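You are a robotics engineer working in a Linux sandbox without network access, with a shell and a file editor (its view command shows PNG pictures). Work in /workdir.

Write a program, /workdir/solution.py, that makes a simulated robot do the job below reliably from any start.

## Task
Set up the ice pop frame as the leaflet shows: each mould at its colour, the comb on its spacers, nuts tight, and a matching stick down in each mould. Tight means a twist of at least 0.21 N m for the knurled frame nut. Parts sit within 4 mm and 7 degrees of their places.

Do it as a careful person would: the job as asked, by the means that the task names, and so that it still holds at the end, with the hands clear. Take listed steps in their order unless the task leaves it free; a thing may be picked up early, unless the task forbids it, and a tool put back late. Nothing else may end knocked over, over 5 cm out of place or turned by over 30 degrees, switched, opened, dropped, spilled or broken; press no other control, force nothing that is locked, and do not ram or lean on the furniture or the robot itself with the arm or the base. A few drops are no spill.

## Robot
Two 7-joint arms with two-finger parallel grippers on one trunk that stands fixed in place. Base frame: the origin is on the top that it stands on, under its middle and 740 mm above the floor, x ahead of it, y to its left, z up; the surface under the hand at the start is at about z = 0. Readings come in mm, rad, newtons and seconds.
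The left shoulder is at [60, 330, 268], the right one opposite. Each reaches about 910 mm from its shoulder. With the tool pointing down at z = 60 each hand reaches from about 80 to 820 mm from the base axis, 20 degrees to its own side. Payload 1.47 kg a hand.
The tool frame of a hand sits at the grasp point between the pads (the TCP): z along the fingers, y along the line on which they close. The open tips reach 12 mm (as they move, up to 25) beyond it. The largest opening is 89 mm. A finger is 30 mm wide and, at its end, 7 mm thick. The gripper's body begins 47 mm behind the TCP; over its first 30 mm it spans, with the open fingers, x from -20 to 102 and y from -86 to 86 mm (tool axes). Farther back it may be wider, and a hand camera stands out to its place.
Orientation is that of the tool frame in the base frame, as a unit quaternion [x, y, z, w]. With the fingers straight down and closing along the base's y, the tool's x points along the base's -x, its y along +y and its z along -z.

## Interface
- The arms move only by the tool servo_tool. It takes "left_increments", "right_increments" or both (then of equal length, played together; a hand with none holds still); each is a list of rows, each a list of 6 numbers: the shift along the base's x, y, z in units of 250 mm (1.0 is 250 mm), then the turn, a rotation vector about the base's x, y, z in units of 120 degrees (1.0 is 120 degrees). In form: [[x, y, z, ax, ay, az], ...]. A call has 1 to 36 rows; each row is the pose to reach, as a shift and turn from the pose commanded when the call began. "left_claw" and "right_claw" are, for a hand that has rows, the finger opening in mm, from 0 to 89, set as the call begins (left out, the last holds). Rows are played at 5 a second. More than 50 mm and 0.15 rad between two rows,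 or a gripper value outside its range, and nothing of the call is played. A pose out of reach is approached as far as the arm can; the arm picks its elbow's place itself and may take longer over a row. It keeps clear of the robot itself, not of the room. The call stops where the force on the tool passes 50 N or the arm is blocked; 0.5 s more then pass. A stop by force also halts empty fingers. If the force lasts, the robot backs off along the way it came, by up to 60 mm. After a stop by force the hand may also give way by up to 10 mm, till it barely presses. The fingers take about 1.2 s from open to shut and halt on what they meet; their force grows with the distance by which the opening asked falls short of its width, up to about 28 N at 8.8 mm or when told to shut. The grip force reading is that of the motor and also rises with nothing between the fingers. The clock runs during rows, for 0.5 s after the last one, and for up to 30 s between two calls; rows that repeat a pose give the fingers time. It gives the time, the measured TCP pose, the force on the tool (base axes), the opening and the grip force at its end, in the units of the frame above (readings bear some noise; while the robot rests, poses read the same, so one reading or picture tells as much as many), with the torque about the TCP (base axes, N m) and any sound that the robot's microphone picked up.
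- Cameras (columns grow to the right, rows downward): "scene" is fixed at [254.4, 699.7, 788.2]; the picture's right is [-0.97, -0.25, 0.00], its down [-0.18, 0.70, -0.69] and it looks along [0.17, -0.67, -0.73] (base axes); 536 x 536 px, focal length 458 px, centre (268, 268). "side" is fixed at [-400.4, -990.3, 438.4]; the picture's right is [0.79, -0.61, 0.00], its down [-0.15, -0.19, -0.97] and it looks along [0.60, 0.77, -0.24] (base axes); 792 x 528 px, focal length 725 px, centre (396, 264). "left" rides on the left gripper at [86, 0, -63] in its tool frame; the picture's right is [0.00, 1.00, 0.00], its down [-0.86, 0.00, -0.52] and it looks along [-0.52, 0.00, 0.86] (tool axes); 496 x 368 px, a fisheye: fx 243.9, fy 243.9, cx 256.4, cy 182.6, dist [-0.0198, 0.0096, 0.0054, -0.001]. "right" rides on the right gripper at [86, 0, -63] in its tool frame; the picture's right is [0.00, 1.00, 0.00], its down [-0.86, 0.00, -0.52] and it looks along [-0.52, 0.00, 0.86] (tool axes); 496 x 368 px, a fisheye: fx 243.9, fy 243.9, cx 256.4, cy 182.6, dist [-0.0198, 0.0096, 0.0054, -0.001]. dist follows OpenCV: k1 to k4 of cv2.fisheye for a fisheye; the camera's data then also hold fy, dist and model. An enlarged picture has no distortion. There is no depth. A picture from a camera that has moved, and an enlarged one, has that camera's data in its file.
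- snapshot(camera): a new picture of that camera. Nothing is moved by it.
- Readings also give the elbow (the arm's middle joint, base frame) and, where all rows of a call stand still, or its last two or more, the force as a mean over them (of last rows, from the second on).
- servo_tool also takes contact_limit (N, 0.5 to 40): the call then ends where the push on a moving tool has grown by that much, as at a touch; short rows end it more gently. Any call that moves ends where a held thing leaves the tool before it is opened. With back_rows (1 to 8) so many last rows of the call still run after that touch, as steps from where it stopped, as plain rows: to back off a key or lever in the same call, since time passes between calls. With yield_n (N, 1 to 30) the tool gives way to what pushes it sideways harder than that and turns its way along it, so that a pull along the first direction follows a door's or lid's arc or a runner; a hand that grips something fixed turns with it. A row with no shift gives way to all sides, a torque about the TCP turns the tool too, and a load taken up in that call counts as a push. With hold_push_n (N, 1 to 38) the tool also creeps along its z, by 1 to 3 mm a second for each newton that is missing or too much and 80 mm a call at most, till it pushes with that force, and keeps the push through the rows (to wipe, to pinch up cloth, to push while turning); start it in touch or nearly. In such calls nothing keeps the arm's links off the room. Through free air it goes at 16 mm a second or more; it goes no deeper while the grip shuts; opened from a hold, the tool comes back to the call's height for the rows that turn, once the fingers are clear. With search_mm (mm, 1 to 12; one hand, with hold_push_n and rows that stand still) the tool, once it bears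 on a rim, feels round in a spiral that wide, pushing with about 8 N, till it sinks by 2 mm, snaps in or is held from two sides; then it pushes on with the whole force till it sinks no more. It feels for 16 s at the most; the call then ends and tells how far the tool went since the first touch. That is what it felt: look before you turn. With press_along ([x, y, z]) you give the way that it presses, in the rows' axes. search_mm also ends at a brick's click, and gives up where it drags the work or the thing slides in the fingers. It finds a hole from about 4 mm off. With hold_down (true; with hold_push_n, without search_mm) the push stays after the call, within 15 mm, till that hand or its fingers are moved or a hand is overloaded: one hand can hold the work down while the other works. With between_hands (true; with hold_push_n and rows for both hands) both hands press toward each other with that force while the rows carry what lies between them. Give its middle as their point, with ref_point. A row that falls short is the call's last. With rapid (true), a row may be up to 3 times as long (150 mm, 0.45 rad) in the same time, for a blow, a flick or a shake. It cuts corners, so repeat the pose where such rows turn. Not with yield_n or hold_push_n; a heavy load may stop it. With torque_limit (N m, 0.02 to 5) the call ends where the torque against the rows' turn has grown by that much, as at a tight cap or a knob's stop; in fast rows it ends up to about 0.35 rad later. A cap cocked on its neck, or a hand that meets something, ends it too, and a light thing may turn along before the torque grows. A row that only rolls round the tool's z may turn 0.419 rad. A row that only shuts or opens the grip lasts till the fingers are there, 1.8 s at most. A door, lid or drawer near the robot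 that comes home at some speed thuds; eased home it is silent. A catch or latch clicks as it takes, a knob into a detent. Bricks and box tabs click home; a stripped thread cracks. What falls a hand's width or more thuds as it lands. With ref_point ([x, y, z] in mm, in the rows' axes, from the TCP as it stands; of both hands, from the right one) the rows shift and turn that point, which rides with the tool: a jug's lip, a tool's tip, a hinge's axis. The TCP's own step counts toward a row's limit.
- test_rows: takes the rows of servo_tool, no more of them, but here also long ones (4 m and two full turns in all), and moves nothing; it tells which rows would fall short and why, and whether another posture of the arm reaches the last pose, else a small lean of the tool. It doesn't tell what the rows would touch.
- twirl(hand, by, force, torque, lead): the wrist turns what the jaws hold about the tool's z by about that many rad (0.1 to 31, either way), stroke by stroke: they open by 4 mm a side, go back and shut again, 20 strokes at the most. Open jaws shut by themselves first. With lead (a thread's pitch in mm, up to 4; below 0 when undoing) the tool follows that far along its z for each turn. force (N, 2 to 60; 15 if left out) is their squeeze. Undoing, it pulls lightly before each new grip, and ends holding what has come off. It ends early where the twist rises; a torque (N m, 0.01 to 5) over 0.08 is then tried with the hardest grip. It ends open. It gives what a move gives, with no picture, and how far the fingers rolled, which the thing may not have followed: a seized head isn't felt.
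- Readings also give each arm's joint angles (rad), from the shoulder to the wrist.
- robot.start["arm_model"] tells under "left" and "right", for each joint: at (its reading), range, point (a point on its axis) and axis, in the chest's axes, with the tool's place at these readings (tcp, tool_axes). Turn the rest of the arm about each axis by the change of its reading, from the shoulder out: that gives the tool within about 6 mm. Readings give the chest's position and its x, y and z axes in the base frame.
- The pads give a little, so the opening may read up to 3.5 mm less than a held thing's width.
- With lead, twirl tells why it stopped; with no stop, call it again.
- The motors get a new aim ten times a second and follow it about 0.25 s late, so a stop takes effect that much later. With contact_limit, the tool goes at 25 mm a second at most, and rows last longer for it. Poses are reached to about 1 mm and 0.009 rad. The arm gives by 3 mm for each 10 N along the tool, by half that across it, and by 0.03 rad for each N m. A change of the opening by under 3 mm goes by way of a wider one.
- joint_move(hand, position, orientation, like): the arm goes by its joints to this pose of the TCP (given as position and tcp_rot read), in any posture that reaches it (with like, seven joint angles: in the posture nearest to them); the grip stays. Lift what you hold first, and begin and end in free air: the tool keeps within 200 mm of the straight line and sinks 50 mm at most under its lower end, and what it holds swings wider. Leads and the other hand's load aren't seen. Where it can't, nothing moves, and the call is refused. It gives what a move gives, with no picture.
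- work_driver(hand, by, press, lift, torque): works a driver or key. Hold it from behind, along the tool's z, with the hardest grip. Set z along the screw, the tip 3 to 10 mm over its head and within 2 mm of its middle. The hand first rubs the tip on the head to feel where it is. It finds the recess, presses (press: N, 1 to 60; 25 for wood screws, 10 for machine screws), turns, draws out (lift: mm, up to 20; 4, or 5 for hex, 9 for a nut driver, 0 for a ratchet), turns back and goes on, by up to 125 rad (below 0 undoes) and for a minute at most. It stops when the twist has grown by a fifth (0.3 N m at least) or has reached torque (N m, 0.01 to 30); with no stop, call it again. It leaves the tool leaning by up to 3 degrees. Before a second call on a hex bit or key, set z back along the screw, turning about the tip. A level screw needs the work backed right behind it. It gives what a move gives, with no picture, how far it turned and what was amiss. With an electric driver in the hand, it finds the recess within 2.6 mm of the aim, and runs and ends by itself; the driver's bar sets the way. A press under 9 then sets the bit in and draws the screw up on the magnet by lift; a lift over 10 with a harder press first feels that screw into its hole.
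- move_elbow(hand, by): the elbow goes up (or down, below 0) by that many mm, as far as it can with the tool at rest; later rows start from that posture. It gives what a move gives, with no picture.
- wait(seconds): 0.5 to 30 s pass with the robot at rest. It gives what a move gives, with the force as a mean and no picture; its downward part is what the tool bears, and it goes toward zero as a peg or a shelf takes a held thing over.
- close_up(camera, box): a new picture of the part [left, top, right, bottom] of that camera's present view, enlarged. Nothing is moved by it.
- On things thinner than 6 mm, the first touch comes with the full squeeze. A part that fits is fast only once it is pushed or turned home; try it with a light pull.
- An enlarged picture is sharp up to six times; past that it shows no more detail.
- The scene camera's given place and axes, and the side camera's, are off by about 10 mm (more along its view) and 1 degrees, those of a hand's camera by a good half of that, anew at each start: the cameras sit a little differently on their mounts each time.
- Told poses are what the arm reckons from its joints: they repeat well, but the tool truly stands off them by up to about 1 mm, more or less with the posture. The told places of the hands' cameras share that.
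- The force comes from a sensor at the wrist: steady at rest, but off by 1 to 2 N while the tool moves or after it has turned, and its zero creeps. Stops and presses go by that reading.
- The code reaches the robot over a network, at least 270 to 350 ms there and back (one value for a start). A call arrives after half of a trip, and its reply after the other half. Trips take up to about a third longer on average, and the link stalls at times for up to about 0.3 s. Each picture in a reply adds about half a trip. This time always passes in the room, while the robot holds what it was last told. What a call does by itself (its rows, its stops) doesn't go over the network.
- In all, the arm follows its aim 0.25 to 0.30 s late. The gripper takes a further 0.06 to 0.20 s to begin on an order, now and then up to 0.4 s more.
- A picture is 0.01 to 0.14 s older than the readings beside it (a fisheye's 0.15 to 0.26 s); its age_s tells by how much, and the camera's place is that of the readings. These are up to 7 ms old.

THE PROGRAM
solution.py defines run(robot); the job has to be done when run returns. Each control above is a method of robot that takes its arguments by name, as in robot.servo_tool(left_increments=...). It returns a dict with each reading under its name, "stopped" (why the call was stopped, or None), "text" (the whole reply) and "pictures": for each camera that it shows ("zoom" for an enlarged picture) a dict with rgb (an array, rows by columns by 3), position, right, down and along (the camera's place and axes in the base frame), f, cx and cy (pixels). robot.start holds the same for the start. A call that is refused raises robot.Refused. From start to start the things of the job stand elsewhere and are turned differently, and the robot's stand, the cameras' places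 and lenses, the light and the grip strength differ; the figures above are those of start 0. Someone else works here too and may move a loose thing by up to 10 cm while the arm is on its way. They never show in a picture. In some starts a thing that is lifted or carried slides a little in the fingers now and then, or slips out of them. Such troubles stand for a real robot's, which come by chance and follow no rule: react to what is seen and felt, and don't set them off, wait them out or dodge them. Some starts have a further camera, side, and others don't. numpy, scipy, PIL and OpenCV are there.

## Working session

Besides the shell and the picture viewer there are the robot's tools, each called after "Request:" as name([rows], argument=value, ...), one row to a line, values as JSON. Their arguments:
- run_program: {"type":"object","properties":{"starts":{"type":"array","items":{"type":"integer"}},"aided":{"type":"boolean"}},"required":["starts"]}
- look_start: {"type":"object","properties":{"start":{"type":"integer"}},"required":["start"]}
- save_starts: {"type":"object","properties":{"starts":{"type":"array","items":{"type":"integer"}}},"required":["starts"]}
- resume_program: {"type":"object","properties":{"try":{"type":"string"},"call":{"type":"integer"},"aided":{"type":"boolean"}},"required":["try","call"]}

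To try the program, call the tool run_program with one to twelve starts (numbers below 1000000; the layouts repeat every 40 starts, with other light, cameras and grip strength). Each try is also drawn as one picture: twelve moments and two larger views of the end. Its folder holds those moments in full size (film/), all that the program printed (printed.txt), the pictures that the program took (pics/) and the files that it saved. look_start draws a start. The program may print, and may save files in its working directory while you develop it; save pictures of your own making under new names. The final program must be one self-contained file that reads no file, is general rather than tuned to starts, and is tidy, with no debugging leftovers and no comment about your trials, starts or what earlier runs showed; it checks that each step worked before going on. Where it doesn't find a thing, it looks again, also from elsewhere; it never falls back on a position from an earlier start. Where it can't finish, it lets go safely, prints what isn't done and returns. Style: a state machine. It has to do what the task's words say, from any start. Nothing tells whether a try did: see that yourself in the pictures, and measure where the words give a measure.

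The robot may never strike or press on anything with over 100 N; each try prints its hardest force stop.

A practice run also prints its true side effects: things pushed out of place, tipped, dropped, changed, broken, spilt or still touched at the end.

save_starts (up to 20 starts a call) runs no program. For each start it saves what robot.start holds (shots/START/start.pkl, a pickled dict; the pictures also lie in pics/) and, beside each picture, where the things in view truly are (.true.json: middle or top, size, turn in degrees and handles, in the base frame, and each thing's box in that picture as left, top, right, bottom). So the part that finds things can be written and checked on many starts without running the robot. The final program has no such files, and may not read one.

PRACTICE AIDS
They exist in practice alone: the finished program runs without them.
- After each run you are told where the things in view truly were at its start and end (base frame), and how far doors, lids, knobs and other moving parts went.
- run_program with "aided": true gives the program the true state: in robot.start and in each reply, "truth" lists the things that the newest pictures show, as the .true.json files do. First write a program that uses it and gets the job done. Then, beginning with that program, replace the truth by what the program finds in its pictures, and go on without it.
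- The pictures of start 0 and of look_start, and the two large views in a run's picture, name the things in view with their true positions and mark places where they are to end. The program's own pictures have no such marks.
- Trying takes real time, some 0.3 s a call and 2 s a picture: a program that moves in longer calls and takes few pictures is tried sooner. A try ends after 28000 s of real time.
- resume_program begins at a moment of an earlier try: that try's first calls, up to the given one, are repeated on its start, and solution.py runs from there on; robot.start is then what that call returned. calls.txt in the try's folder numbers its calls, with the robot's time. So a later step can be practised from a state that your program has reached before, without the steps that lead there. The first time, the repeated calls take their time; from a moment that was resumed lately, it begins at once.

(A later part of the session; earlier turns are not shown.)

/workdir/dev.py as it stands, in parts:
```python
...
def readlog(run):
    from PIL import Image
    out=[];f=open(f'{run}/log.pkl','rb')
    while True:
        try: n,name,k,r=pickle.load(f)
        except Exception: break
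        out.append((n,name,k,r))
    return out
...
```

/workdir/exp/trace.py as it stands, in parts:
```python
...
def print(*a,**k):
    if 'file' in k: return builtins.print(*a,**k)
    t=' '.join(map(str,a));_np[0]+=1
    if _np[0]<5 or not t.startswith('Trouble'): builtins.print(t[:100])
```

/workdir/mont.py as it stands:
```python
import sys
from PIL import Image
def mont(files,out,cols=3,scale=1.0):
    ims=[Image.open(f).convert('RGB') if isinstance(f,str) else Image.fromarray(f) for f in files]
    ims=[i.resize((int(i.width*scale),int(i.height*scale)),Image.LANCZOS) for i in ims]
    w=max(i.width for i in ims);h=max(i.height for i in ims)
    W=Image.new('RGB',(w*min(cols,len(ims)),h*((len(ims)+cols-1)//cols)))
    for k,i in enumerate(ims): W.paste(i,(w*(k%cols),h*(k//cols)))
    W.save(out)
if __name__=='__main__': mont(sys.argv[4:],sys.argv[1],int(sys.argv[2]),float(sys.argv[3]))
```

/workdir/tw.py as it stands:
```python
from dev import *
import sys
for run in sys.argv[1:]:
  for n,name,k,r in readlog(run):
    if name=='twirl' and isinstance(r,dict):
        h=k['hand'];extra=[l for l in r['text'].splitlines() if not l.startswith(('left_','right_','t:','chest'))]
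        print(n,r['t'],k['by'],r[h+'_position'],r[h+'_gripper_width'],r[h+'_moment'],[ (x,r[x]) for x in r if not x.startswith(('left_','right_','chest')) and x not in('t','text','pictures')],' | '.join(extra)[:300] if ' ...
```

```bash
cd /workdir && sed -n 94,152p runs/024_start77/notes.txt | cut -c1-200; python3 tw.py runs/024_start77 | cut -c1-200 | head -12; for s in 55 83 62 76; do python3 tw.py runs/024_start$s | cut -c1-200 | head; grep "== yellow" runs/024_start$s/notes.txt | cut -c1-120; done
```

```text
250   424 == yellow nut (191.2 193.0 0.0|0.0 0.0 145.9) left w28/42 p-10 r0 cost 3.1 -> yellow nut at -170 mm cpu 1.3
254   430     refit yellow nut [0.3 0.1 0.0|0.0 0.0 0.0] 0.93
256   436   grip 26.0 [ 0.2 -0.2  0.1]
263   440     load [-0.4 0.2 -0.4|-0.0 -0.1 0.0] 0.88 264
263   440     frame True [-0.2 -0.1 0.1|-0.0 -0.0 -0.2] 0.96 146
264   445 stopped servo_tool stopped in row 7 (left hand): the force on the tool changed by as much as was asked; the commanded pose now lies on the row's line, as far along as the tool got
264   445   lower [-0.6 -0.3 0.3|0.1 0.1 -0.0] [ 0.  -0.4  0.2] [ 0.    0.01 -0.02]
267   448     frame True [0.5 0.1 0.1|-0.0 -0.0 0.1] 1.00 83
267   448     refit yellow nut [-0.3 -1.4 1.3|-0.3 0.7 0.3] 0.94
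267   448 == yellow nut (312.3 107.2 121.3|0.0 0.0 120.8) left w28/42 p0 r0 cost 1.2 -> yellow nut at -170 mm cpu 0.4
271   453     refit yellow nut [-0.2 0.7 0.0|-0.0 0.0 -0.0] 0.72
272   457   grip 42.1 [0.  0.1 0. ]
273   525   tighten [-0.2 0.7 4.0|-0.0 0.0 -0.0] [-1.7 -0.8 -0.4] [ 0.13 -0.25 -0.01]
276   528     frame True [-0.7 0.4 0.5|-0.0 -0.0 0.1] 0.95 292
276   528     refit yellow nut [-0.8 1.8 2.1|1.0 0.6 0.4] 0.91
276   528 == yellow nut (310.7 109.1 119.9|0.0 0.0 120.9) left w28/42 p0 r0 cost 0.9 -> yellow nut at -170 mm cpu 0.5
282   540     refit yellow nut [2.0 -0.1 0.0|0.0 -0.0 -0.0] 0.88
283   543   grip 41.6 [-0.2  0.   0. ]
284   619 stopped twirl the twist at the wrist rose to the torque asked for
284   619   tighten [2.0 -0.1 3.6|0.0 -0.0 -0.0] [-0.6 -0.2 -0.1] [ 0.03 -0.08  0.01]
287   622     frame True [0.2 -0.2 -0.7|-0.0 0.0 -0.1] 1.00 88
287   622     refit yellow nut [-0.2 -2.7 -0.3|-0.3 0.8 0.4] 0.98
287   622 == yellow nut (166.8 -388.2 0.0|0.0 -0.0 -118.2) left w28/42 p-20 r0 cost 11.0 -> yellow nut at +170 mm cpu 0.8
291   630     refit yellow nut [1.1 0.1 0.0|-0.0 0.0 0.0] 0.87
293   635   grip 26.0 [0.  0.1 0.3]
300   641     load [0.3 -0.6 0.4|-0.1 -0.1 0.0] 0.88 282
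300   641     frame True [0.5 0.2 -0.1|0.0 -0.0 0.0] 0.84 244
301   645   lower [0.5 -0.3 0.1|-0.1 0.1 -0.1] [ 1.3 -1.   0.1] [-0.03  0.01  0.04]
304   648     frame True [-0.1 0.3 0.6|-0.0 -0.0 0.0] 0.88 163
304   648     refit yellow nut [1.3 -0.1 1.7|0.1 0.1 1.8] 0.93
304   648 == yellow nut (317.2 -232.0 121.6|0.0 -0.0 -162.1) left w28/42 p0 r0 cost 0.1 -> yellow nut at +170 mm cpu 0.5
307   651     refit yellow nut [0.4 0.1 0.0|0.0 0.0 -0.0] 0.84
308   655   grip 42.1 [-0.2  0.1  0.2]
309   721   tighten [0.4 0.1 3.9|0.0 0.0 -0.0] [-1.9 -0.5 -0.1] [ 0.08 -0.27 -0.01]
312   724     frame True [-1.1 -0.4 -0.2|0.0 0.0 0.1] 0.98 112
312   724     refit yellow nut [-0.9 1.7 2.4|1.1 0.0 -0.8] 0.95
312   724 == yellow nut (315.4 -231.0 119.9|0.0 -0.0 -163.1) right w28/42 p0 r0 cost 0.7 -> yellow nut at +170 mm cpu 0.3
318   735     refit yellow nut [1.5 0.3 0.0|0.0 -0.0 0.0] 0.89
319   738   grip 42.1 [-0.1 -0.5 -0.1]
320   813 stopped twirl the twist at the wrist rose to the torque asked for
320   813   tighten [1.5 0.3 3.7|0.0 -0.0 0.0] [0.2 0.  1. ] [0.01 0.05 0.  ]
323   816     frame True [-0.3 0.8 -1.0|0.0 0.0 -0.2] 0.99 268
323   816     refit yellow nut [3.0 -3.2 0.8|-0.6 -0.1 0.4] 0.97
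323   816 == yellow nut (317.4 -233.1 116.0|0.0 -0.0 -163.2) right w28/42 p0 r0 cost 1.2 -> yellow nut at +170 mm cpu 0.3
327   822     refit yellow nut [-0.2 1.9 0.0|0.0 -0.0 -0.0] 0.87
328   825   grip 42.1 [-0.1  0.2  0.2]
329   839 stopped twirl the twist at the wrist rose to the torque asked for
329   839   tighten [-0.2 1.9 0.0|0.0 -0.0 -0.0] [-0.1  0.3  0.4] [-0.05 -0.02  0.  ]
332   841     frame True [1.0 -0.9 0.6|0.0 0.0 -0.1] 0.99 125
332   841     refit yellow nut [0.1 3.4 0.3|0.9 -0.2 -1.6] 0.91
332   841 == yellow nut (318.1 -230.9 116.9|0.0 -0.0 -165.3) right w28/42 p0 r0 cost 0.3 -> yellow nut at +170 mm cpu 0.3
335   844     refit yellow nut [-0.9 0.2 0.0|0.0 -0.0 -0.0] 0.89
336   847   grip 41.1 [-0.1  0.1  0.3]
337   861 stopped twirl the twist at the wrist rose to the torque asked for
337   861   tighten [-0.9 0.2 0.1|0.0 -0.0 -0.0] [-0.1  0.2  0.6] [-0.03 -0.01  0.  ]
340   864     frame True [-0.5 0.2 0.1|0.0 0.0 0.1] 0.99 127
340   864     refit yellow nut [-0.0 -0.3 0.2|-2.1 1.1 -0.3] 0.91
340   864 == yellow nut (317.9 -230.6 117.0|0.0 -0.0 -165.3) right w28/42 p0 r0 cost 0.3 -> yellow nut at +170 mm cpu 0.3
343   866     refit yellow nut [-0.7 0.2 0.0|0.0 -0.0 -0.0] 0.90
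273 525.0 23.03834612632515 [311.5, 107.1, 148.0] 41.6 [0.13, -0.25, -0.01] [('stopped', None), ('head pan, tilt', [-0.112, 1.045]), ('fingers rolled', 20.071), ('strokes', 7)] 
284 618.8 23.03834612632515 [312.0, 107.6, 146.8] 42.1 [0.03, -0.08, 0.01] [('stopped', 'the twist at the wrist rose to the torque asked for'), ('head pan, tilt', [-0.112, 1.045]), ('fingers rolled', 
309 720.9 23.03834612632515 [317.0, -232.9, 149.1] 40.0 [0.08, -0.27, -0.01] [('stopped', None), ('head pan, tilt', [-0.112, 1.045]), ('fingers rolled', 19.722), ('strokes', 7)] 
320 813.1 23.03834612632515 [317.1, -233.0, 146.3] 40.0 [0.01, 0.05, 0.0] [('stopped', 'the twist at the wrist rose to the torque asked for'), ('head pan, tilt', [-0.112, 1.045]), ('fingers rolled', 1
329 838.6 23.03834612632515 [317.4, -231.7, 145.5] 41.1 [-0.05, -0.02, 0.0] [('stopped', 'the twist at the wrist rose to the torque asked for'), ('head pan, tilt', [-0.112, 1.045]), ('fingers rolled',
337 860.8 23.03834612632515 [317.9, -231.1, 146.8] 42.4 [-0.03, -0.01, 0.0] [('stopped', 'the twist at the wrist rose to the torque asked for'), ('head pan, tilt', [-0.112, 1.045]), ('fingers rolled',
345 883.3 23.03834612632515 [318.2, -231.0, 147.1] 42.4 [0.02, -0.01, 0.0] [('stopped', 'the twist at the wrist rose to the torque asked for'), ('head pan, tilt', [-0.112, 1.045]), ('fingers rolled', 
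353 905.6 23.03834612632515 [317.9, -230.8, 147.1] 42.4 [-0.04, -0.02, -0.01] [('stopped', 'the twist at the wrist rose to the torque asked for'), ('head pan, tilt', [-0.112, 1.045]), ('fingers rolled
361 928.1 23.03834612632515 [318.1, -230.8, 146.8] 42.1 [0.03, 0.06, 0.0] [('stopped', 'the twist at the wrist rose to the torque asked for'), ('head pan, tilt', [-0.112, 1.045]), ('fingers rolled', 0
369 950.1 23.03834612632515 [317.7, -231.0, 146.9] 42.1 [0.02, 0.02, 0.01] [('stopped', 'the twist at the wrist rose to the torque asked for'), ('head pan, tilt', [-0.112, 1.045]), ('fingers rolled', 
377 972.7 23.03834612632515 [317.7, -231.2, 146.1] 42.1 [-0.05, 0.03, 0.01] [('stopped', 'the twist at the wrist rose to the torque asked for'), ('head pan, tilt', [-0.112, 1.045]), ('fingers rolled',
385 995.5 23.03834612632515 [317.7, -230.8, 146.7] 42.1 [0.0, 0.01, 0.0] [('stopped', 'the twist at the wrist rose to the torque asked for'), ('head pan, tilt', [-0.112, 1.045]), ('fingers rolled', 0.
253 518.3 23.03834612632515 [268.7, 93.1, 148.1] 40.3 [0.02, 0.0, 0.02] [('stopped', None), ('fingers rolled', 19.373), ('strokes', 7)] 
264 608.0 23.03834612632515 [268.8, 93.5, 145.6] 41.3 [-0.03, 0.05, 0.02] [('stopped', 'the twist at the wrist rose to the torque asked for'), ('fingers rolled', 19.076), ('strokes', 8)] 
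292 716.0 23.03834612632515 [284.5, -245.9, 147.9] 41.9 [-0.06, -0.17, 0.04] [('stopped', None), ('fingers rolled', 20.42), ('strokes', 7)] 
303 805.1 23.03834612632515 [284.6, -245.8, 146.0] 39.0 [0.06, -0.05, -0.02] [('stopped', 'the twist at the wrist rose to the torque asked for'), ('fingers rolled', 17.488), ('strokes', 8)] 
221   394 == yellow nut (10.9 221.4 0.0|0.0 -0.0 -178.1) right w28/42 p-20 r0 cost 9.9 -> yellow nut at -170 mm cpu 2.0
245   439 == yellow nut (269.0 93.1 121.4|-0.0 -0.0 154.8) left w28/42 p0 r0 cost 2.0 -> yellow nut at -170 mm cpu 0.4
256   521 == yellow nut (267.1 93.3 119.4|-0.0 -0.0 154.8) left w28/42 p0 r0 cost 2.1 -> yellow nut at -170 mm cpu 0.4
267   611 == yellow nut (-27.7 -256.1 0.0|-0.0 -0.0 -70.1) right w28/42 p-30 r0 cost 18.1 -> yellow nut at +170 mm cpu 1
286   642 == yellow nut (284.2 -246.9 121.2|-0.0 0.0 -56.2) right w28/42 p0 r0 cost 0.6 -> yellow nut at +170 mm cpu 0.6
295   718 == yellow nut (283.6 -246.7 119.9|-0.0 0.0 -56.2) right w28/42 p0 r0 cost 0.9 -> yellow nut at +170 mm cpu 0.3
284 545.1 23.03834612632515 [354.3, 0.2, 147.4] 41.1 [0.09, -0.22, 0.02] [('stopped', None), ('fingers rolled', 19.373), ('strokes', 7)] 
295 635.5 23.03834612632515 [353.9, 0.1, 146.5] 41.1 [-0.05, -0.09, 0.0] [('stopped', 'the twist at the wrist rose to the torque asked for'), ('fingers rolled', 18.396), ('strokes', 8)] 
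321 735.3 23.03834612632515 [355.3, 340.0, 147.2] 40.0 [0.15, -0.25, 0.02] [('stopped', None), ('fingers rolled', 20.071), ('strokes', 7)] 
332 825.8 23.03834612632515 [355.1, 340.3, 145.5] 42.0 [0.0, 0.06, -0.02] [('stopped', 'the twist at the wrist rose to the torque asked for'), ('fingers rolled', 18.169), ('strokes', 8)] 
262   450 == yellow nut (88.2 -74.3 0.0|0.0 -0.0 -100.7) left w28/42 p0 r0 cost 3.1 -> yellow nut at +170 mm cpu 0.8
279   474 == yellow nut (355.4 0.5 121.1|0.0 0.0 -90.1) left w28/42 p0 r0 cost 0.1 -> yellow nut at +170 mm cpu 0.5
287   548 == yellow nut (353.7 0.5 119.9|0.0 0.0 -90.1) right w28/42 p0 r0 cost 1.3 -> yellow nut at +170 mm cpu 0.5
298   638 == yellow nut (171.4 472.4 0.0|0.0 -0.0 -158.8) left w28/42 p10 r0 cost 3.5 -> yellow nut at -170 mm cpu 0.4
315   660 == yellow nut (355.8 340.3 121.2|-0.0 0.0 -136.2) left w28/42 p0 r0 cost 1.3 -> yellow nut at -170 mm cpu 0.3
324   738 == yellow nut (355.0 340.8 118.3|-0.0 0.0 -136.2) left w28/42 p0 r0 cost 0.9 -> yellow nut at -170 mm cpu 0.2
240 471.4 23.03834612632515 [292.4, 98.8, 146.5] 41.6 [0.01, -0.02, 0.0] [('stopped', None), ('fingers rolled', 19.199), ('strokes', 7)] 
251 558.1 23.03834612632515 [291.9, 99.2, 144.1] 41.1 [0.0, 0.0, 0.0] [('stopped', 'the twist at the wrist rose to the torque asked for'), ('fingers rolled', 18.553), ('strokes', 8)] 
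277 661.8 23.03834612632515 [299.3, -240.8, 147.4] 40.3 [0.1, -0.03, 0.02] [('stopped', None), ('fingers rolled', 20.071), ('strokes', 7)] 
288 751.5 23.03834612632515 [300.5, -241.2, 146.2] 41.1 [-0.03, 0.02, -0.01] [('stopped', 'the twist at the wrist rose to the torque asked for'), ('fingers rolled', 18.169), ('strokes', 8)] 
217   377 == yellow nut (81.0 106.8 0.0|0.0 -0.0 -178.6) right w28/42 p0 r0 cost 1.4 -> yellow nut at -170 mm cpu 1.5
234   399 == yellow nut (292.0 98.6 120.8|-0.0 -0.0 134.3) right w28/42 p0 r0 cost 1.0 -> yellow nut at -170 mm cpu 0.4
243   474 == yellow nut (291.7 97.5 118.7|-0.0 -0.0 132.2) right w28/42 p0 r0 cost 2.2 -> yellow nut at -170 mm cpu 0.4
254   561 == yellow nut (107.8 -440.3 0.0|-0.0 0.0 -70.0) right w28/42 p-30 r0 cost 14.2 -> yellow nut at +170 mm cpu 1.
271   587 == yellow nut (299.8 -241.1 121.6|-0.0 0.0 -119.7) right w28/42 p0 r0 cost 1.5 -> yellow nut at +170 mm cpu 0.
280   665 == yellow nut (298.6 -240.7 119.6|-0.0 0.0 -118.7) right w28/42 p0 r0 cost 0.9 -> yellow nut at +170 mm cpu 0.
245 462.4 23.03834612632515 [540.0, 243.0, 146.7] 41.5 [-0.18, 0.0, 0.01] [('stopped', None), ('fingers rolled', 19.199), ('strokes', 7)] 
256 542.1 23.03834612632515 [540.1, 242.8, 145.1] 41.5 [-0.21, 0.06, 0.01] [('stopped', None), ('fingers rolled', 19.199), ('strokes', 7)] 
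267 572.5 23.03834612632515 [540.9, 243.6, 146.1] 42.0 [0.01, 0.05, 0.0] [('stopped', 'the twist at the wrist rose to the torque asked for'), ('fingers rolled', 0.768), ('strokes', 2)] 
303 691.5 23.03834612632515 [275.0, 31.2, 145.2] 41.5 [0.03, 0.04, 0.02] [('stopped', None), ('fingers rolled', 19.024), ('strokes', 7)] 
313 778.8 23.03834612632515 [274.4, 31.8, 145.2] 41.2 [0.05, -0.02, 0.06] [('stopped', 'the twist at the wrist rose to the torque asked for'), ('fingers rolled', 18.413), ('strokes', 8)] 
223   369 == yellow nut (318.3 534.9 0.0|0.0 0.0 135.2) left w28/42 p0 r0 cost 1.8 -> yellow nut at -170 mm cpu 1.0
240   392 == yellow nut (539.9 243.1 121.4|-0.0 0.0 70.6) left w28/42 p0 r0 cost 0.2 -> yellow nut at -170 mm cpu 0.2
248   465 == yellow nut (540.3 242.3 119.3|-0.0 0.0 70.6) left w28/42 p0 r0 cost 2.2 -> yellow nut at -170 mm cpu 0.2
259   544 == yellow nut (539.4 241.8 116.2|-0.0 0.0 69.6) left w28/42 p0 r0 cost 2.2 -> yellow nut at -170 mm cpu 0.3
270   575 == yellow nut (8.7 202.6 -0.0|-0.0 -0.0 -145.3) right w28/42 p-10 r0 cost 7.2 -> yellow nut at +170 mm cpu 0.6
295   614 == yellow nut (275.7 32.2 120.4|0.0 -0.0 -171.6) right w28/42 p0 r0 cost 2.2 -> yellow nut at +170 mm cpu 0.4
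306   694 == yellow nut (275.2 30.0 119.6|-0.0 -0.0 -172.6) right w28/42 p0 r0 cost 2.1 -> yellow nut at +170 mm cpu 0.3
```

```bash
cd /workdir && cat src/b_models.py; cat dev.py
```

```text
# ---------------------------------------------------------------- the things of the job

SLOTS = (np.arange(6) - 2.5) * 48
STUDS = (-170.0, 170.0)
PLATE_TOP, STUD_TOP = 80.0, 130.0
RIM_FOOT, MOULD_TOP = 70.0, 84.0
SPACER_TOP, COMB_TOP, NUT_TOP = 22.0, 12.0, 18.0
BLADE_TOP, STICK_TOP = 71.0, 116.0
CUPS = [(60 * i, 43 * j) for i in (-1, 0, 1) for j in (-1, 1)]
TABLE_SIZE = np.array([812.0, 1287.0])

FRAME = Shape(
    [block(372, 90, 77, PLATE_TOP), block(296, 3, 54, PLATE_TOP + 0.4, (0, -45.5), drawn=False)]
    + [block(3, 90, 0, 77, (x, 0), drawn=False) for x in (-184.5, 184.5)]
    + [block(372, 90, 0, 4, drawn=False)]
    + [Solid(circle(7.9, PLATE_TOP, (x, 0)), circle(7.9, STUD_TOP - 0.9, (x, 0)), circle(6.1, STUD_TOP, (x, 0)))
       for x in STUDS],
    [(np.array([[-148, -47, PLATE_TOP], [148, -47, PLATE_TOP]]), np.array([Z, -Z]))]
    + [(oblong(27.6, 51.6, PLATE_TOP, at=(x, 0)), Z) for x in SLOTS]
    + [(oblong(27.6, 51.6, 77, at=(x, 0)), np.array([-Y, X, Y, -X])) for x in SLOTS],
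    spacing=2.5,
    boxes=[box(372, 92, 0, PLATE_TOP, (0, -1))] + [box(8, 8, PLATE_TOP, STUD_TOP, (x, 0), 4) for x in STUDS])
MOULD = Shape(
    [Solid(oblong(32, 56, RIM_FOOT, 8), oblong(32, 56, MOULD_TOP, 8)),
     Solid(oblong(19, 43, 0, 6), oblong(26, 50, RIM_FOOT, 7))],
    [(oblong(21.6, 45.6, MOULD_TOP, 4), Z)],
    boxes=[box(32, 56, RIM_FOOT, MOULD_TOP, corner=8), box(24, 48, 0, RIM_FOOT, corner=6)])
SPACER = Shape(
    [Solid(circle(20, 0), circle(20, SPACER_TOP))], [(circle(11.6, SPACER_TOP), Z), (circle(11.6, 0), -Z)],
    spacing=1.5, boxes=[box(20, 20, 0, SPACER_TOP, corner=10)])
COMB = Shape(
    [block(368, 36, 0, COMB_TOP)],
    [(oblong(13, 17, COMB_TOP, at=(x, 0)), Z) for x in SLOTS] + [(circle(9.5, COMB_TOP, (x, 0)), Z) for x in STUDS]
    + [(oblong(4, 9.5, COMB_TOP, at=(x, -13.25)), Z) for x in SLOTS],
    spacing=2.5, boxes=[box(368, 36, 0, COMB_TOP)])
NUT = Shape(
    [Solid(circle(27.2, 6), circle(27.2, NUT_TOP - 1.5), circle(26, NUT_TOP)), Solid(circle(18, 0), circle(18, 6))],
    [(circle(8.4, NUT_TOP), Z)],
    spacing=1.6, boxes=[box(28, 28, 6, NUT_TOP, corner=14), box(18, 18, 0, 6, corner=9)])
STICK = Shape(
    [Solid(oblong(12, 16, BLADE_TOP, 3, steps=2), oblong(12, 16, STICK_TOP - 3, 3, steps=2),
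           oblong(9, 12, STICK_TOP, 3, steps=2)),
     Solid(oblong(1, 8, 0), oblong(3, 10, 6), oblong(3, 10, BLADE_TOP))],
    spacing=1.5, boxes=[box(12, 16, BLADE_TOP, STICK_TOP, corner=3), box(3, 10, 0, BLADE_TOP)])
RACK = Shape(
    [block(180, 160, 0, 5.5)] + [block(30, 54, 5.5, 29, at, drawn=False) for at in CUPS],
    [(oblong(sx, sy, 29, corner, at, 1), Z) for at in CUPS for sx, sy, corner in ((23, 47, 3), (30.4, 54.6, 4))],
    spacing=6, boxes=[box(180, 160, 0, 6)] + [box(31, 55, 0, 29, at, 5) for at in CUPS])
HOLDER = Shape([block(150, 110, 0, 74)], spacing=5, boxes=[box(151, 111, 0, 75)])
LEAFLET = Shape(
    [Solid(oblong(408, 2, 6), oblong(408, 2, 264, at=(0, 152))), block(408, 195, 0, 3, (0, 97), drawn=False)],
    spacing=10,
    boxes=[box(410, 60, 0, 305, (0, 27), pose=turn(X * -30.5 * DEG)), box(410, 200, 0, 5, (0, 98)),
           box(410, 100, 0, 170, (0, 150))])
TABLE = Shape(
    [block(*TABLE_SIZE, -1, 0)], spacing=8,
    boxes=[box(1000, 5000, 0, 3000, (TABLE_SIZE[0] / 2 + 505, 0)),
           box(1000, 5000, 100, 3000, (TABLE_SIZE[0] / 2 + 465, 0)),
           box(900, 1000, 0, 180, (0, TABLE_SIZE[1] / 2 + 650)),
           box(5000, 1000, 0, 3000, (0, -TABLE_SIZE[1] / 2 - 750))])


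def tip_reach(opening):
    """How far the finger tips reach beyond the TCP."""
    return np.sqrt(55 ** 2 - ((opening - 18) / 2) ** 2) - 30


def finger_layer(width, start, end, inner, outer, corner, drawn=True):
    rings = [oblong(width, end - start, depth, corner, (0, (start + end) / 2), 3) for depth in (inner, outer)]
    return Solid(*[apply(turn(X * -np.pi / 2), ring) for ring in rings], drawn=drawn)


FINGER = Shape([finger_layer(29, 0.7, 40, 0, 1.5, 4.5), finger_layer(30, 0, 40, 1.5, 7.3, 4.5),
                finger_layer(16, 10, 55, 7.3, 13.8, 6)], spacing=1.5)
KNUCKLE = Shape([Solid(oblong(28, 60, -85, at=(0, 14)), oblong(28, 52, -66, at=(0, 18)),
                       oblong(28, 18, -39, at=(0, 7)))], spacing=50)
PALM = Shape([Solid(oblong(66, 90, -135), oblong(44, 100, -47))], spacing=50)

COLUMN = Shape([Solid(circle(127, 0), circle(127, 8)), Solid(circle(104, 8), circle(94, 50), circle(94, 310)),
                block(50, 60, 15, 60, (-72, 0))], spacing=50,
               boxes=[box(130, 130, 0, 30, corner=65), box(141, 141, 27, 98, corner=8), box(130, 130, 98, 260, corner=25)])
STAND = Shape([Solid(circle(104, 0, (-10, 0)), circle(104, 45, (-10, 0))), block(190, 60, 45, 100, (-40, 0)),
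               Solid(circle(44, 100, (-35, 0)), circle(44, 300, (-62, 0)))], spacing=50)


def finger_poses(opening):
    return [turn(Z * side) @ shift([0, opening / 2, tip_reach(opening)]) for side in (0, np.pi)]


NO_BALLS = np.zeros((0, 4))
FINGER_BALLS = np.array(
    [[x, 3.7, z, 3.7] for x in (-11.3, -3.8, 3.8, 11.3) for z in (-3.7, -10)]
    + [[x, 3.7, z, 3.7] for x in (-11.3, 11.3) for z in (-17, -24, -31, -37)]
    + [[x, 9.5, z, 5] for x in (-3.3, 3.3) for z in (-14, -22, -30, -38)])
PALM_BALLS = np.array(
    [[0, y, -66, 22] for y in (-31, -10, 10, 31)] + [[0, y, -98, 29] for y in (-20, 20)]
    + [[-38, 0, -92, 20], [-38, 0, -112, 20], [86, 0, -63, 20], [62, 0, -80, 9], [45, 0, -91, 9]]
    + [[0, 0, z, 43] for z in (-135, -170, -205, -245)])


@functools.cache
def hand_balls(opening):
    """Balls (x, y, z, radius) that cover a hand, in the tool frame."""
    link = np.linspace([6, opening / 2 + 12, tip_reach(opening) - 47, 7.5],
                       [6, 47 + 0.37 * opening, -37 - 0.35 * opening, 6.5], 5)
    links = [link * [x, y, 1, 1] for x in (-1, 1) for y in (-1, 1)]
    return np.vstack([move_balls(pose, FINGER_BALLS) for pose in finger_poses(opening)] + links + [PALM_BALLS])


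def move_balls(pose, balls):
    return np.c_[apply(pose, balls[:, :3]), balls[:, 3]]


@functools.cache
def shape_balls(shape):
    """Balls that cover a shape's boxes."""
    balls = []
    for pose, half, _ in shape.boxes:
        counts = np.ceil(half / 9.5).astype(int)
        cells = itertools.product(*[(2 * np.arange(n) + 1 - n) / n for n in counts])
        balls += [[*apply(pose, half * cell), 0.85 * norm(half / counts)] for cell in cells]
    return np.array(balls)


class Kind:
    """A kind of loose part.

    Its rests are the turns by which it may lie, and its likenesses the half turns that keep its outline. It is
    gripped at one height, across one of its widths (by the hand's yaw), with the tips one of its depths beyond.
    """

    def __init__(self, name, shape, rests, likenesses, grip_height, widths, depths, bulk=None):
        self.name, self.shape = name, shape
        self.grip_height, self.widths, self.depths = grip_height, widths, depths
        self.is_round = len(widths) > 4
        self.rests = [np.eye(4)] + [turn(vector * DEG) for vector in rests]
        corners = (bulk or shape).corners
        self.middle = (corners.min(0) + corners.max(0)) / 2
        self.size = np.ptp(corners, axis=0)
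        self.likenesses = [about(self.middle, axis * np.pi) for axis in likenesses]
        hull, dice = ConvexHull(corners), np.random.default_rng(0)
        a, b, c = corners[hull.simplices].transpose(1, 0, 2)
        areas = np.cumsum(norm(np.cross(b - a, c - a)))
        faces = np.searchsorted(areas, (np.arange(160) + 0.5) / 160 * areas[-1])
        self.skin = np.einsum("nk,nkj->nj", dice.dirichlet([1, 1, 1], 160), corners[hull.simplices[faces]])
        self.skin_normals = hull.equations[faces, :3] * hull.area / 160
        self.area = hull.area


MOULDS = Kind("mould", MOULD, [Y * 84.7, X * 84.7, Y * 180], [], 77, {0: 56, 90: 32, 180: 56, 270: 32}, (5, 1))
SPACERS = Kind("spacer", SPACER, [Y * 90], [], 13, dict.fromkeys(range(0, 360, 5), 20), (8, 3))
COMBS = Kind("comb", COMB, [], [Z], 6, {0: 36, 180: 36}, (4.7, 1))
NUTS = Kind("nut", NUT, [Y * 90, Y * 180], [Y], 12, dict.fromkeys(range(0, 360, 5), 28), (7, 3))
STICKS = Kind("stick", STICK, [Y * 90, X * 90], [Y], 98, {0: 16, 90: 12, 180: 16, 270: 12}, (13, 3, -1),
              bulk=STICK.solids[0])
FLAVOURS = ("orange", "pink", "green")
PARTS = ([(MOULDS, colour, 2) for colour in FLAVOURS] + [(SPACERS, "white", 2), (COMBS, "blue", 1), (NUTS, "yellow", 2)]
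         + [(STICKS, colour, 2) for colour in FLAVOURS])
import numpy as np,cv2,pickle,glob
from mont import mont
def load(*parts):
    g={}
    for f in sorted(glob.glob('/workdir/src/*.py')):
        if (not parts and not f.split('/')[-1].startswith('z')) or f.split('/')[-1][0] in parts: exec(compile(open(f).read(),f,'exec'),g)
    return g
def overlay(g,view,bodies,others=(),up=2,crop=None,reach=3):
    im=cv2.resize(np.uint8(np.clip(view.rgb,0,255)),None,fx=up,fy=up,interpolation=cv2.INTER_CUBIC);allp=[]
    for b in bodies:
        t=g['Trace'](view,b,others,reach)
        if not len(t.index): continue
        o,c=t.edges();allp.append(t.pixels)
        for p,oo,cc in zip(t.pixels,o,c):
            cv2.circle(im,tuple(np.int32(((p+.5)*up-.5)*16)),14,(0,255,0) if cc>0 and abs(oo)<1.2 else (255,0,0),-1,cv2.LINE_AA,4)
    if crop and allp:
        P=np.vstack(allp)*up;c=(P.min(0)+P.max(0))/2;r=np.ptp(P,axis=0).max()/2*1.2+8
        im=cv2.warpAffine(im,np.array([[1,0,r-c[0]],[0,1,r-c[1]]])*crop/(2*r),(crop,crop))
    return im
def show(T): 
    from scipy.spatial.transform import Rotation
    return '(%.1f %.1f %.1f | %.2f %.2f %.2f)'%(*T[:3,3],*Rotation.from_matrix(T[:3,:3]).as_euler('xyz',degrees=True))
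def pinhole(P,f=230):
    K=np.array([[P['f'],0,P['cx']-.5],[0,P['f'],P['cy']-.5],[0,0,1]]);N=np.array([[f,0,247.5],[0,f,199.5],[0,0,1.]])
    return dict(P,rgb=cv2.fisheye.undistortImage(P['rgb'],K,np.array(P['dist'],float),Knew=N,new_size=(496,400)),f=f,cx=248,cy=200)
def readlog(run):
    from PIL import Image
    out=[];f=open(f'{run}/log.pkl','rb')
    while True:
        try: n,name,k,r=pickle.load(f)
        except Exception: break
        out.append((n,name,k,r))
    return out
_zoom={}
def withrgb(run,n,r):
    from PIL import Image
    if run not in _zoom: _zoom[run]=dict(zip([e[0] for e in readlog(run) if e[1]=='close_up' and not isinstance(e[3],str)],sorted(int(f.split('/')[-1].split('_')[0]) for f in glob.glob(f'{run}/pics/*_zoom.png'))))
    n=_zoom[run].get(n,n)
    return dict(r,pictures={c:dict(p,rgb=np.array(Image.open(f'{run}/pics/{n:03d}_{c}.png').convert('RGB'))) for c,p in r.get('pictures',{}).items()})
def views_of(g,run,upto=10**9,frm=0):
    L=readlog(run)
    class Stub:
        class Refused(Exception): pass
        start=withrgb(run,0,L[0][3])
        def close_up(s,**k): return s.next
    r=Stub();c=g['Cell'](r);V=[]
    for n,name,k,rep in L[1:]:
        if n>upto: break
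        if isinstance(rep,str): continue
        if name=='close_up':
            if n<frm: continue
            r.next=withrgb(run,n,rep);a=c.arms[k['camera']=='right'];v=a.picture();v.n=n;v.arm=a;v.tool=a.pose;v.opening=a.opening;V.append(v)
        else: c.readings.update(rep)
    return c,V
def truth_error(g,s,p):
    from lay import things
    name={'mould':'pop mould','stick':'pop stick','comb':'comb','spacer':'spacer','nut':'nut'}[p.kind.name]
    T=[t for t in things(s%40) if name in t['name'] and (p.colour in t['name'] or p.colour in('white','blue'))]
    if not T: return '%s %s t%.0f'%(p.kind.name,p.middle.round(),g['tilt_of'](p.pose)*57.3),0
    t=min(T,key=lambda t:np.linalg.norm(t['centre']-p.middle));d=p.middle-t['centre'];dy=(g['heading'](p.pose[:3,0])*57.3-t['yaw']+90)%180-90 if not p.kind.is_round and t['tilt']<30 else 0;dt=g['tilt_of'](p.pose)*57.3-t['tilt']
    return '%s %s d%s y%.0f t%.0f/%.0f'%(p,np.int32(t['centre']),d.round(1),dy,dt+t['tilt'],t['tilt']),max(np.linalg.norm(d),abs(dy)/(6 if p.kind.name=='stick' else 2),abs(dt)/2)
def states(run):
    out=[];f=open(f'{run}/states.pkl','rb')
    while True:
        try: out.append(pickle.load(f))
        except Exception: return out
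def restore(g,c,st):
    K={k.shape:k for k,_,_ in g['PARTS']};c.things=[]
    for name,col,pose,rest,seat in st[2]:
        sh=g[name]
        if sh in K: b=g['Part'](K[sh],col,pose);b.at_rest=rest;b.seat=seat or None
        else: b=g['Body'](sh,pose,col)
        if name=='TABLE': c.table=b
        else: c.things.append(b)
        if name=='FRAME': c.frame=b
    for a,m in zip(c.arms,st[3]): a.mount.pose=m
    return None if st[4] is None else c.things[st[4]]
def at(g,run,n,before=False,frm=None):
    S=states(run);st=[s for s in S if s[0]>=n];st=st[0] if st and not before else [s for s in S if s[0]<n][-1]
    c,V=views_of(g,run,n,n if frm is None else frm);p=restore(g,c,st);return c,V,p
```

```bash
cd /workdir && grep -n "orange mould" runs/022_start67/notes.txt | head -8 | cut -c1-200; cat top.py; cat d28.py; python3 - <<'E'
from dev import *
L=readlog('runs/024_start107')
for n,name,k,r in L:
    if n in (71,80,90): print(r['text'])
for run in ('runs/024_start107','runs/022_start67'):
    L=readlog(run);print(L[0][3]['arm_model']['left']['point'][0],L[0][3]['chest position'])
E
```

```text
2: 49    92 == orange mould (351.7 285.0 8.0|-0.0 -0.0 90.1) right w56/70 p0 r0 cost 1.1 -> orange mould at -120 mm cpu 0.2
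3: 53    99     refit orange mould [-0.7 0.6 -0.0|-0.0 -0.0 -0.0] 0.89
9: 65   120     refit orange mould [-0.2 0.2 0.1|-0.4 0.1 -0.1] 1.02
10: 65   120 == orange mould (222.0 281.9 9.5|0.0 84.7 -167.8) right w84/89 p100 r-10 cost 29.8 -> (77.1 155.7 9.5|-0.0 84.7 -60.0) cpu 0.9
12: 68   130 == orange mould (222.0 281.9 9.5|0.0 84.7 -167.8) right w84/89 p80 r10 cost 37.0 -> (77.1 155.7 9.5|-0.0 84.7 -60.0) cpu 0.9
13: 73   140     refit orange mould [-0.7 1.4 -0.0|-0.0 0.0 0.4] 0.94
17: 85   159     refit orange mould [-0.2 1.1 0.0|0.0 -0.0 -0.2] 0.79
18: 85   159 == orange mould (76.9 156.8 9.5|0.0 84.7 -60.2) right w56/70 p-40 r0 cost 15.4 -> (398.0 -180.5 0.0|0.0 0.0 -90.0) cpu 0.8
import numpy as np,cv2
def top(g,c,extra=(),centre=(250,0),span=900,size=700):
    im=np.full((size,size,3),60,np.uint8);k=size/span
    P=lambda p:np.int32(np.stack([size/2-(p[...,1]-centre[1])*k,size/2-(p[...,0]-centre[0])*k],-1))
    col=dict(orange=(255,140,0),pink=(255,90,160),green=(60,200,90),blue=(60,110,255),yellow=(240,220,40),white=(240,240,240))
    for b in [c.table]+sorted(c.things,key=lambda b:b.heights.max()):
        for s in b.shape.solids: cv2.polylines(im,[cv2.convexHull(P(g['apply'](b.pose,s.corners)))],True,col.get(b.colour,(170,170,170)),1,cv2.LINE_AA)
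    for b in c.trunk_balls: cv2.circle(im,tuple(P(b)),int(b[3]*k),(110,110,110),1)
    for b in extra: cv2.circle(im,tuple(P(b)),int(b[3]*k),(255,60,60),1)
    return im
from dev import *
import sys,re,os
g=load();globals().update(g)
for run in sorted(glob.glob('runs/0[12][0-9]_*')) if len(sys.argv)<2 else sys.argv[1:]:
    if not os.path.exists(run+'/log.pkl'): continue
    L=readlog(run)
    class Stub: start=L[0][3]
    try: c=Cell(Stub())
    except Exception: continue
    last=None
    for n,name,k,r in L[1:]:
        if isinstance(r,str): print(run,n,name,'REFUSED',r[:100]);continue
        m=re.search(r'\(row (\d+): ([^;]*);',r.get('text',''))
        if m and name in('test_rows','servo_tool'):
            a=c.arms['right_increments' in k];rows=np.array(k[a.hand+'_increments']);q=a.joints;P=a.pose
            for row in rows[:int(m[1])]:
                q2=a.linkage.follow(q,shift(row[:3]*250)@about(P[:3,3],row[3:]*120*DEG)@P);q=q if q2 is None else q2
            A,B=a.balls(q),np.vstack([a.other.balls(a.other.joints),a.other.linkage.column()]);D=distance.cdist(A[:,:3],B[:,:3])-A[:,3:]-B[:,3]
            i,j=np.unravel_index(D.argmin(),D.shape);key=(i,j,int(D.min()/8))
            if key!=last: print(run[5:],n,a.hand[0],m[1],'/',len(rows),m[2][-22:],'gap %.0f'%D.min(),i if i<14 else i-len(A),j if j<14 else j-len(B)+10,q.round(1),a.other.joints.round(1)[:4],q2 is None)
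            last=key
        c.readings.update(r)
left hand would fall short: row 2 (row 2: the arm would meet the robot's body; short by 12.0 mm and 0.0 rad; no clear posture reaches the last pose from here; it does with the tool turned by [0.471, 0.105, -0.227] rad about the base axes)
right hand would fall short: row 2 (row 2: the arm would meet the robot's body; short by 12.0 mm and 0.0 rad; no clear posture reaches the last pose from here; it does with the tool turned by [0.471, 0.105, -0.227] rad about the base axes)
left hand would fall short: row 2 (row 2: the arm would meet the robot's body; short by 13.0 mm and 0.0 rad; no clear posture reaches the last pose from here; it does with the tool turned by [0.471, 0.105, -0.227] rad about the base axes)
[60.0, 330.0, 0.0] [-0.0, -0.1, 268.0]
[60.0, 330.0, 0.0] [0.1, -0.1, 267.8]
```

```bash
cd /workdir && for s in 83 59 62; do echo "=== $s"; grep -n -B7 -A4 "TROUBLE [^t]" runs/024_start$s/notes.txt | cut -c1-190; done
```

```text
=== 83
28-115   215     frame True [0.1 0.5 0.2|0.0 0.0 0.0] 0.96 273
29-116   222   lower [0.3 0.1 -0.4|-0.0 0.1 -0.2] [0.6 0.1 0.6] [-0.08 -0.01  0.  ]
30-119   225     frame True [-0.0 -0.3 0.0|0.0 0.0 -0.0] 0.98 300
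31-119   225     refit pink mould [-0.8 0.1 0.5|-0.0 0.0 -0.2] 1.02
32-119   225 == pink mould (603.4 579.6 9.5|0.0 84.7 32.9) left w56/70 p110 r0 cost 8.3 -> (632.0 473.7 9.5|0.0 84.7 90.0) cpu 0.7
33-123   233     refit pink mould [-0.2 -0.4 0.0|-0.0 0.0 0.0] 0.75
34-124   233 REFUSED servo_tool row 2 steps farther than a row can; nothing moved
35:124   233 TROUBLE grip servo_tool was refused: row 2 steps farther than a row can; nothing moved
36-135   250     frame True [-0.0 0.8 0.3|-0.0 -0.0 0.2] 0.88 234
37-135   250   recover cpu 0.9
38-135   250 == pink mould (603.0 579.8 9.5|-0.0 84.7 32.8) left w84/89 p90 r0 cost 9.7 -> (612.0 373.7 9.5|0.0 84.7 90.0) cpu 0.6
39-139   255     refit pink mould [0.3 -0.7 -0.0|-0.0 -0.0 0.0] 0.81
--
142-348   844     frame True [0.9 -0.8 0.8|-0.0 0.0 0.1] 0.97 150
143-349   851 stopped servo_tool stopped in row 16 (right hand): the force on the tool changed by as much as was asked; the commanded pose now lies on the row's line, as far along as the too
144-349   851   lower [-0.6 2.2 33.2|0.6 0.0 -0.2] [ 0.8  2.9 -3. ] [ 0.25 -0.12 -0.05]
145-350   853   feel [0.0 0.0 25.2|0.0 0.0 0.0] [-0.9  1.4  4.1] [ 0.07  0.   -0.05]
146-351   855   lower [0.0 1.0 1.6|0.2 -0.1 -0.2] [-0.9  2.1  7.2] [ 0.05  0.02 -0.07]
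147-354   859     frame True [0.1 0.0 -0.7|-0.0 0.0 -0.1] 0.91 219
148-354   859     refit orange stick [2.2 -9.7 0.1|-3.8 -0.5 5.5] 0.93
149:354   859 TROUBLE check the orange stick isn't where it was put
150-367   879     frame True [-0.6 0.9 0.6|-0.0 0.0 0.1] 0.94 1145
151-367   879   recover cpu 0.9
152-367   879 == orange stick (464.4 -109.3 4.0|-0.0 0.0 91.5) left w16/30 p0 r0 cost 1.5 -> orange stick at -120 mm cpu 0.0
153-371   884     refit orange stick [0.0 -0.0 -0.0|-0.0 0.0 -4.8] 0.85
--
161-388   910     refit pink stick [0.6 -1.8 -0.0|0.0 0.0 -2.4] 0.78
162-390   916   grip 16.0 [-1.1 -0.1  0.1]
163-397   922     load [-4.8 -1.0 3.3|0.0 1.2 9.2] 0.83 574
164-397   922     frame True [0.6 -0.4 0.0|-0.0 0.0 -0.0] 0.93 178
165-398   929   lower [0.4 3.7 2.2|0.5 -0.1 -0.1] [-1.2  4.2  3. ] [ 0.23  0.01 -0.03]
166-401   933     frame True [-0.1 0.1 -0.3|-0.0 0.0 0.0] 0.94 290
167-401   933     refit pink stick [1.4 -8.1 1.4|-3.4 -0.4 5.1] 0.88
168:401   933 TROUBLE check the pink stick isn't where it was put
169-416   956     frame True [0.1 0.2 0.4|-0.0 0.0 -0.0] 0.77 1139
170-416   956   recover cpu 0.9
171-416   956 == pink stick (402.5 -155.6 4.0|-0.0 0.0 87.9) right w16/30 p0 r0 cost 1.5 -> pink stick at -72 mm cpu 0.0
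172-420   960     refit pink stick [-0.2 -0.7 -0.0|0.0 -0.0 -1.2] 0.81
173-422   966   grip 16.0 [ 0.1 -0.1  0.2]
174-429   973     load [0.6 0.2 0.6|-0.2 -0.3 -0.1] 0.77 636
175-429   973     frame True [-1.0 0.1 0.1|0.0 0.0 0.1] 0.97 166
176-430   980   lower [0.6 -0.6 0.1|-0.3 -0.2 -0.2] [ 0.1  0.1 -0.1] [0.   0.02 0.  ]
177-433   984     frame True [-0.2 -0.2 -0.4|0.0 0.0 -0.0] 0.97 177
178-433   984     refit pink stick [0.3 2.3 -1.8|2.0 0.2 -6.5] 0.94
179:433   984 TROUBLE check the pink stick isn't where it was put
180-444  1001     frame True [0.6 0.4 0.3|0.0 0.0 0.0] 0.83 1030
181-444  1001   recover cpu 0.8
182-444  1001 == green stick (403.8 -108.0 4.0|0.0 0.0 85.5) right w16/30 p0 r0 cost 1.2 -> green stick at -24 mm cpu 0.0
183-448  1006     refit green stick [0.1 0.3 -0.0|-0.0 0.0 -1.7] 0.79
184-450  1012   grip 16.0 [0.1 0.1 0.1]
185-459  1023     load [0.2 0.1 0.2|-0.1 -0.4 -0.1] 0.75 640
186-459  1023     frame True [-0.4 -0.5 -0.0|0.0 0.0 -0.1] 0.97 156
187-460  1031   lower [0.5 0.4 0.5|0.2 -0.1 0.1] [0.4 0.5 1.1] [-0.02  0.01  0.01]
188-463  1034     frame True [0.0 -0.0 -0.3|0.0 0.0 0.1] 0.97 180
189-463  1034     refit green stick [0.5 2.1 -2.1|2.0 0.0 -5.6] 0.99
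190:463  1034 TROUBLE check the green stick isn't where it was put
191-474  1050     frame True [0.4 0.4 0.1|-0.0 0.0 0.0] 0.78 1040
192-474  1050   recover cpu 0.9
193-474  1050 == green stick (461.4 -205.2 4.0|-0.0 0.0 93.2) right w16/30 p0 r0 cost 1.4 -> green stick at +72 mm cpu 0.0
194-478  1055     refit green stick [-0.5 -0.0 -0.0|-0.0 0.0 -1.7] 0.80
=== 59
1- 45   100 survey cpu 39 (333.2 -17.5 0.0|0.0 0.0 -90.9) (-3.2 4.0 9.8|0.0 -0.4 -0.3) (1.5 2.5 -1.3|0.2 0.1 -0.2) missing 0 [] []
2- 45   100 == orange mould (593.2 318.5 0.0|0.0 -0.0 -88.4) left w56/70 p0 r0 cost 1.2 -> orange mould at -120 mm cpu 0.1
3- 49   107     refit orange mould [-1.1 -1.1 -0.0|0.0 0.0 -0.2] 0.87
4- 51   114   grip 55.9 [ 0.5  0.1 -0.2]
5: 53   115 TROUBLE carry the orange mould slipped out of the fingers
6- 54   118   recover cpu 0.0
7- 60   121     load [-0.3 0.1 4.5|0.6 -0.7 -0.2] 0.92 580
8- 61   125   lower [-0.1 0.0 -0.5|-0.1 -0.0 -0.2] [-0.4  0.   0. ] [ 0.   -0.06  0.01]
9- 64   128     refit orange mould [0.2 -1.5 -0.0|0.0 -0.0 -0.2] 0.87
--
85-237   425   lower [0.3 -0.2 0.0|0.1 0.0 -0.1] [-0.3 -1.3  1. ] [0.36 0.05 0.15]
86-240   428     frame True [0.1 -0.9 -0.1|0.0 -0.0 0.0] 0.91 319
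87-240   428     refit blue comb [0.4 -0.2 -0.1|0.1 0.1 -0.1] 0.98
88-240   428 == yellow nut (223.9 318.5 0.0|-0.0 -0.0 166.3) right w28/42 p-10 r0 cost 3.3 -> yellow nut at -170 mm cpu 1.6
89-244   435     refit yellow nut [-1.6 0.8 0.0|-0.0 0.0 0.0] 0.91
90-246   441   grip 27.5 [-0.2 -0.1  0.1]
91-249   442 TROUBLE travel the left hand would fall short
92:249   442 TROUBLE carry the left hand would fall short
93-250   446   recover cpu 0.0
94-257   450     load [0.3 -0.1 0.3|0.1 -0.1 -0.0] 0.93 304
95-258   455   lower [0.7 0.1 0.1|0.1 0.0 -0.2] [ 0.3 -0.3  0. ] [ 0.04  0.06 -0.01]
96-261   458     refit yellow nut [0.6 0.3 0.0|0.0 0.0 0.0] 0.89
=== 62
164-385   896   grip 16.1 [-0.1 -0.1  0.1]
165-392   902     load [0.4 0.3 0.4|-0.1 -0.6 -0.1] 0.70 508
166-392   902     frame True [0.1 0.5 0.7|0.0 -0.0 0.0] 0.98 152
167-393   909   lower [0.4 -0.5 -0.3|-0.2 0.0 0.1] [ 0.2 -0.1  0.4] [0.02 0.02 0.  ]
168-396   912     frame True [-0.1 -0.0 -0.5|0.0 -0.0 0.0] 0.99 138
169-396   912     refit green stick [-0.1 5.8 -0.9|3.1 0.2 0.1] 0.70
170-405   921     frame True [0.3 -0.4 0.2|0.0 -0.0 -0.0] 0.68 793
171:405   921 TROUBLE inspect the yellow nut isn't in its seat
172-414   934     frame True [-0.6 0.2 0.2|0.0 0.0 0.1] 0.86 1220
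173-414   934   recover cpu 1.2
174-423   947     frame True [0.0 -0.1 0.1|0.0 0.0 -0.1] 0.97 518
175-431   958     frame True [-0.1 -0.2 0.2|0.0 0.0 0.0] 0.87 1190
```

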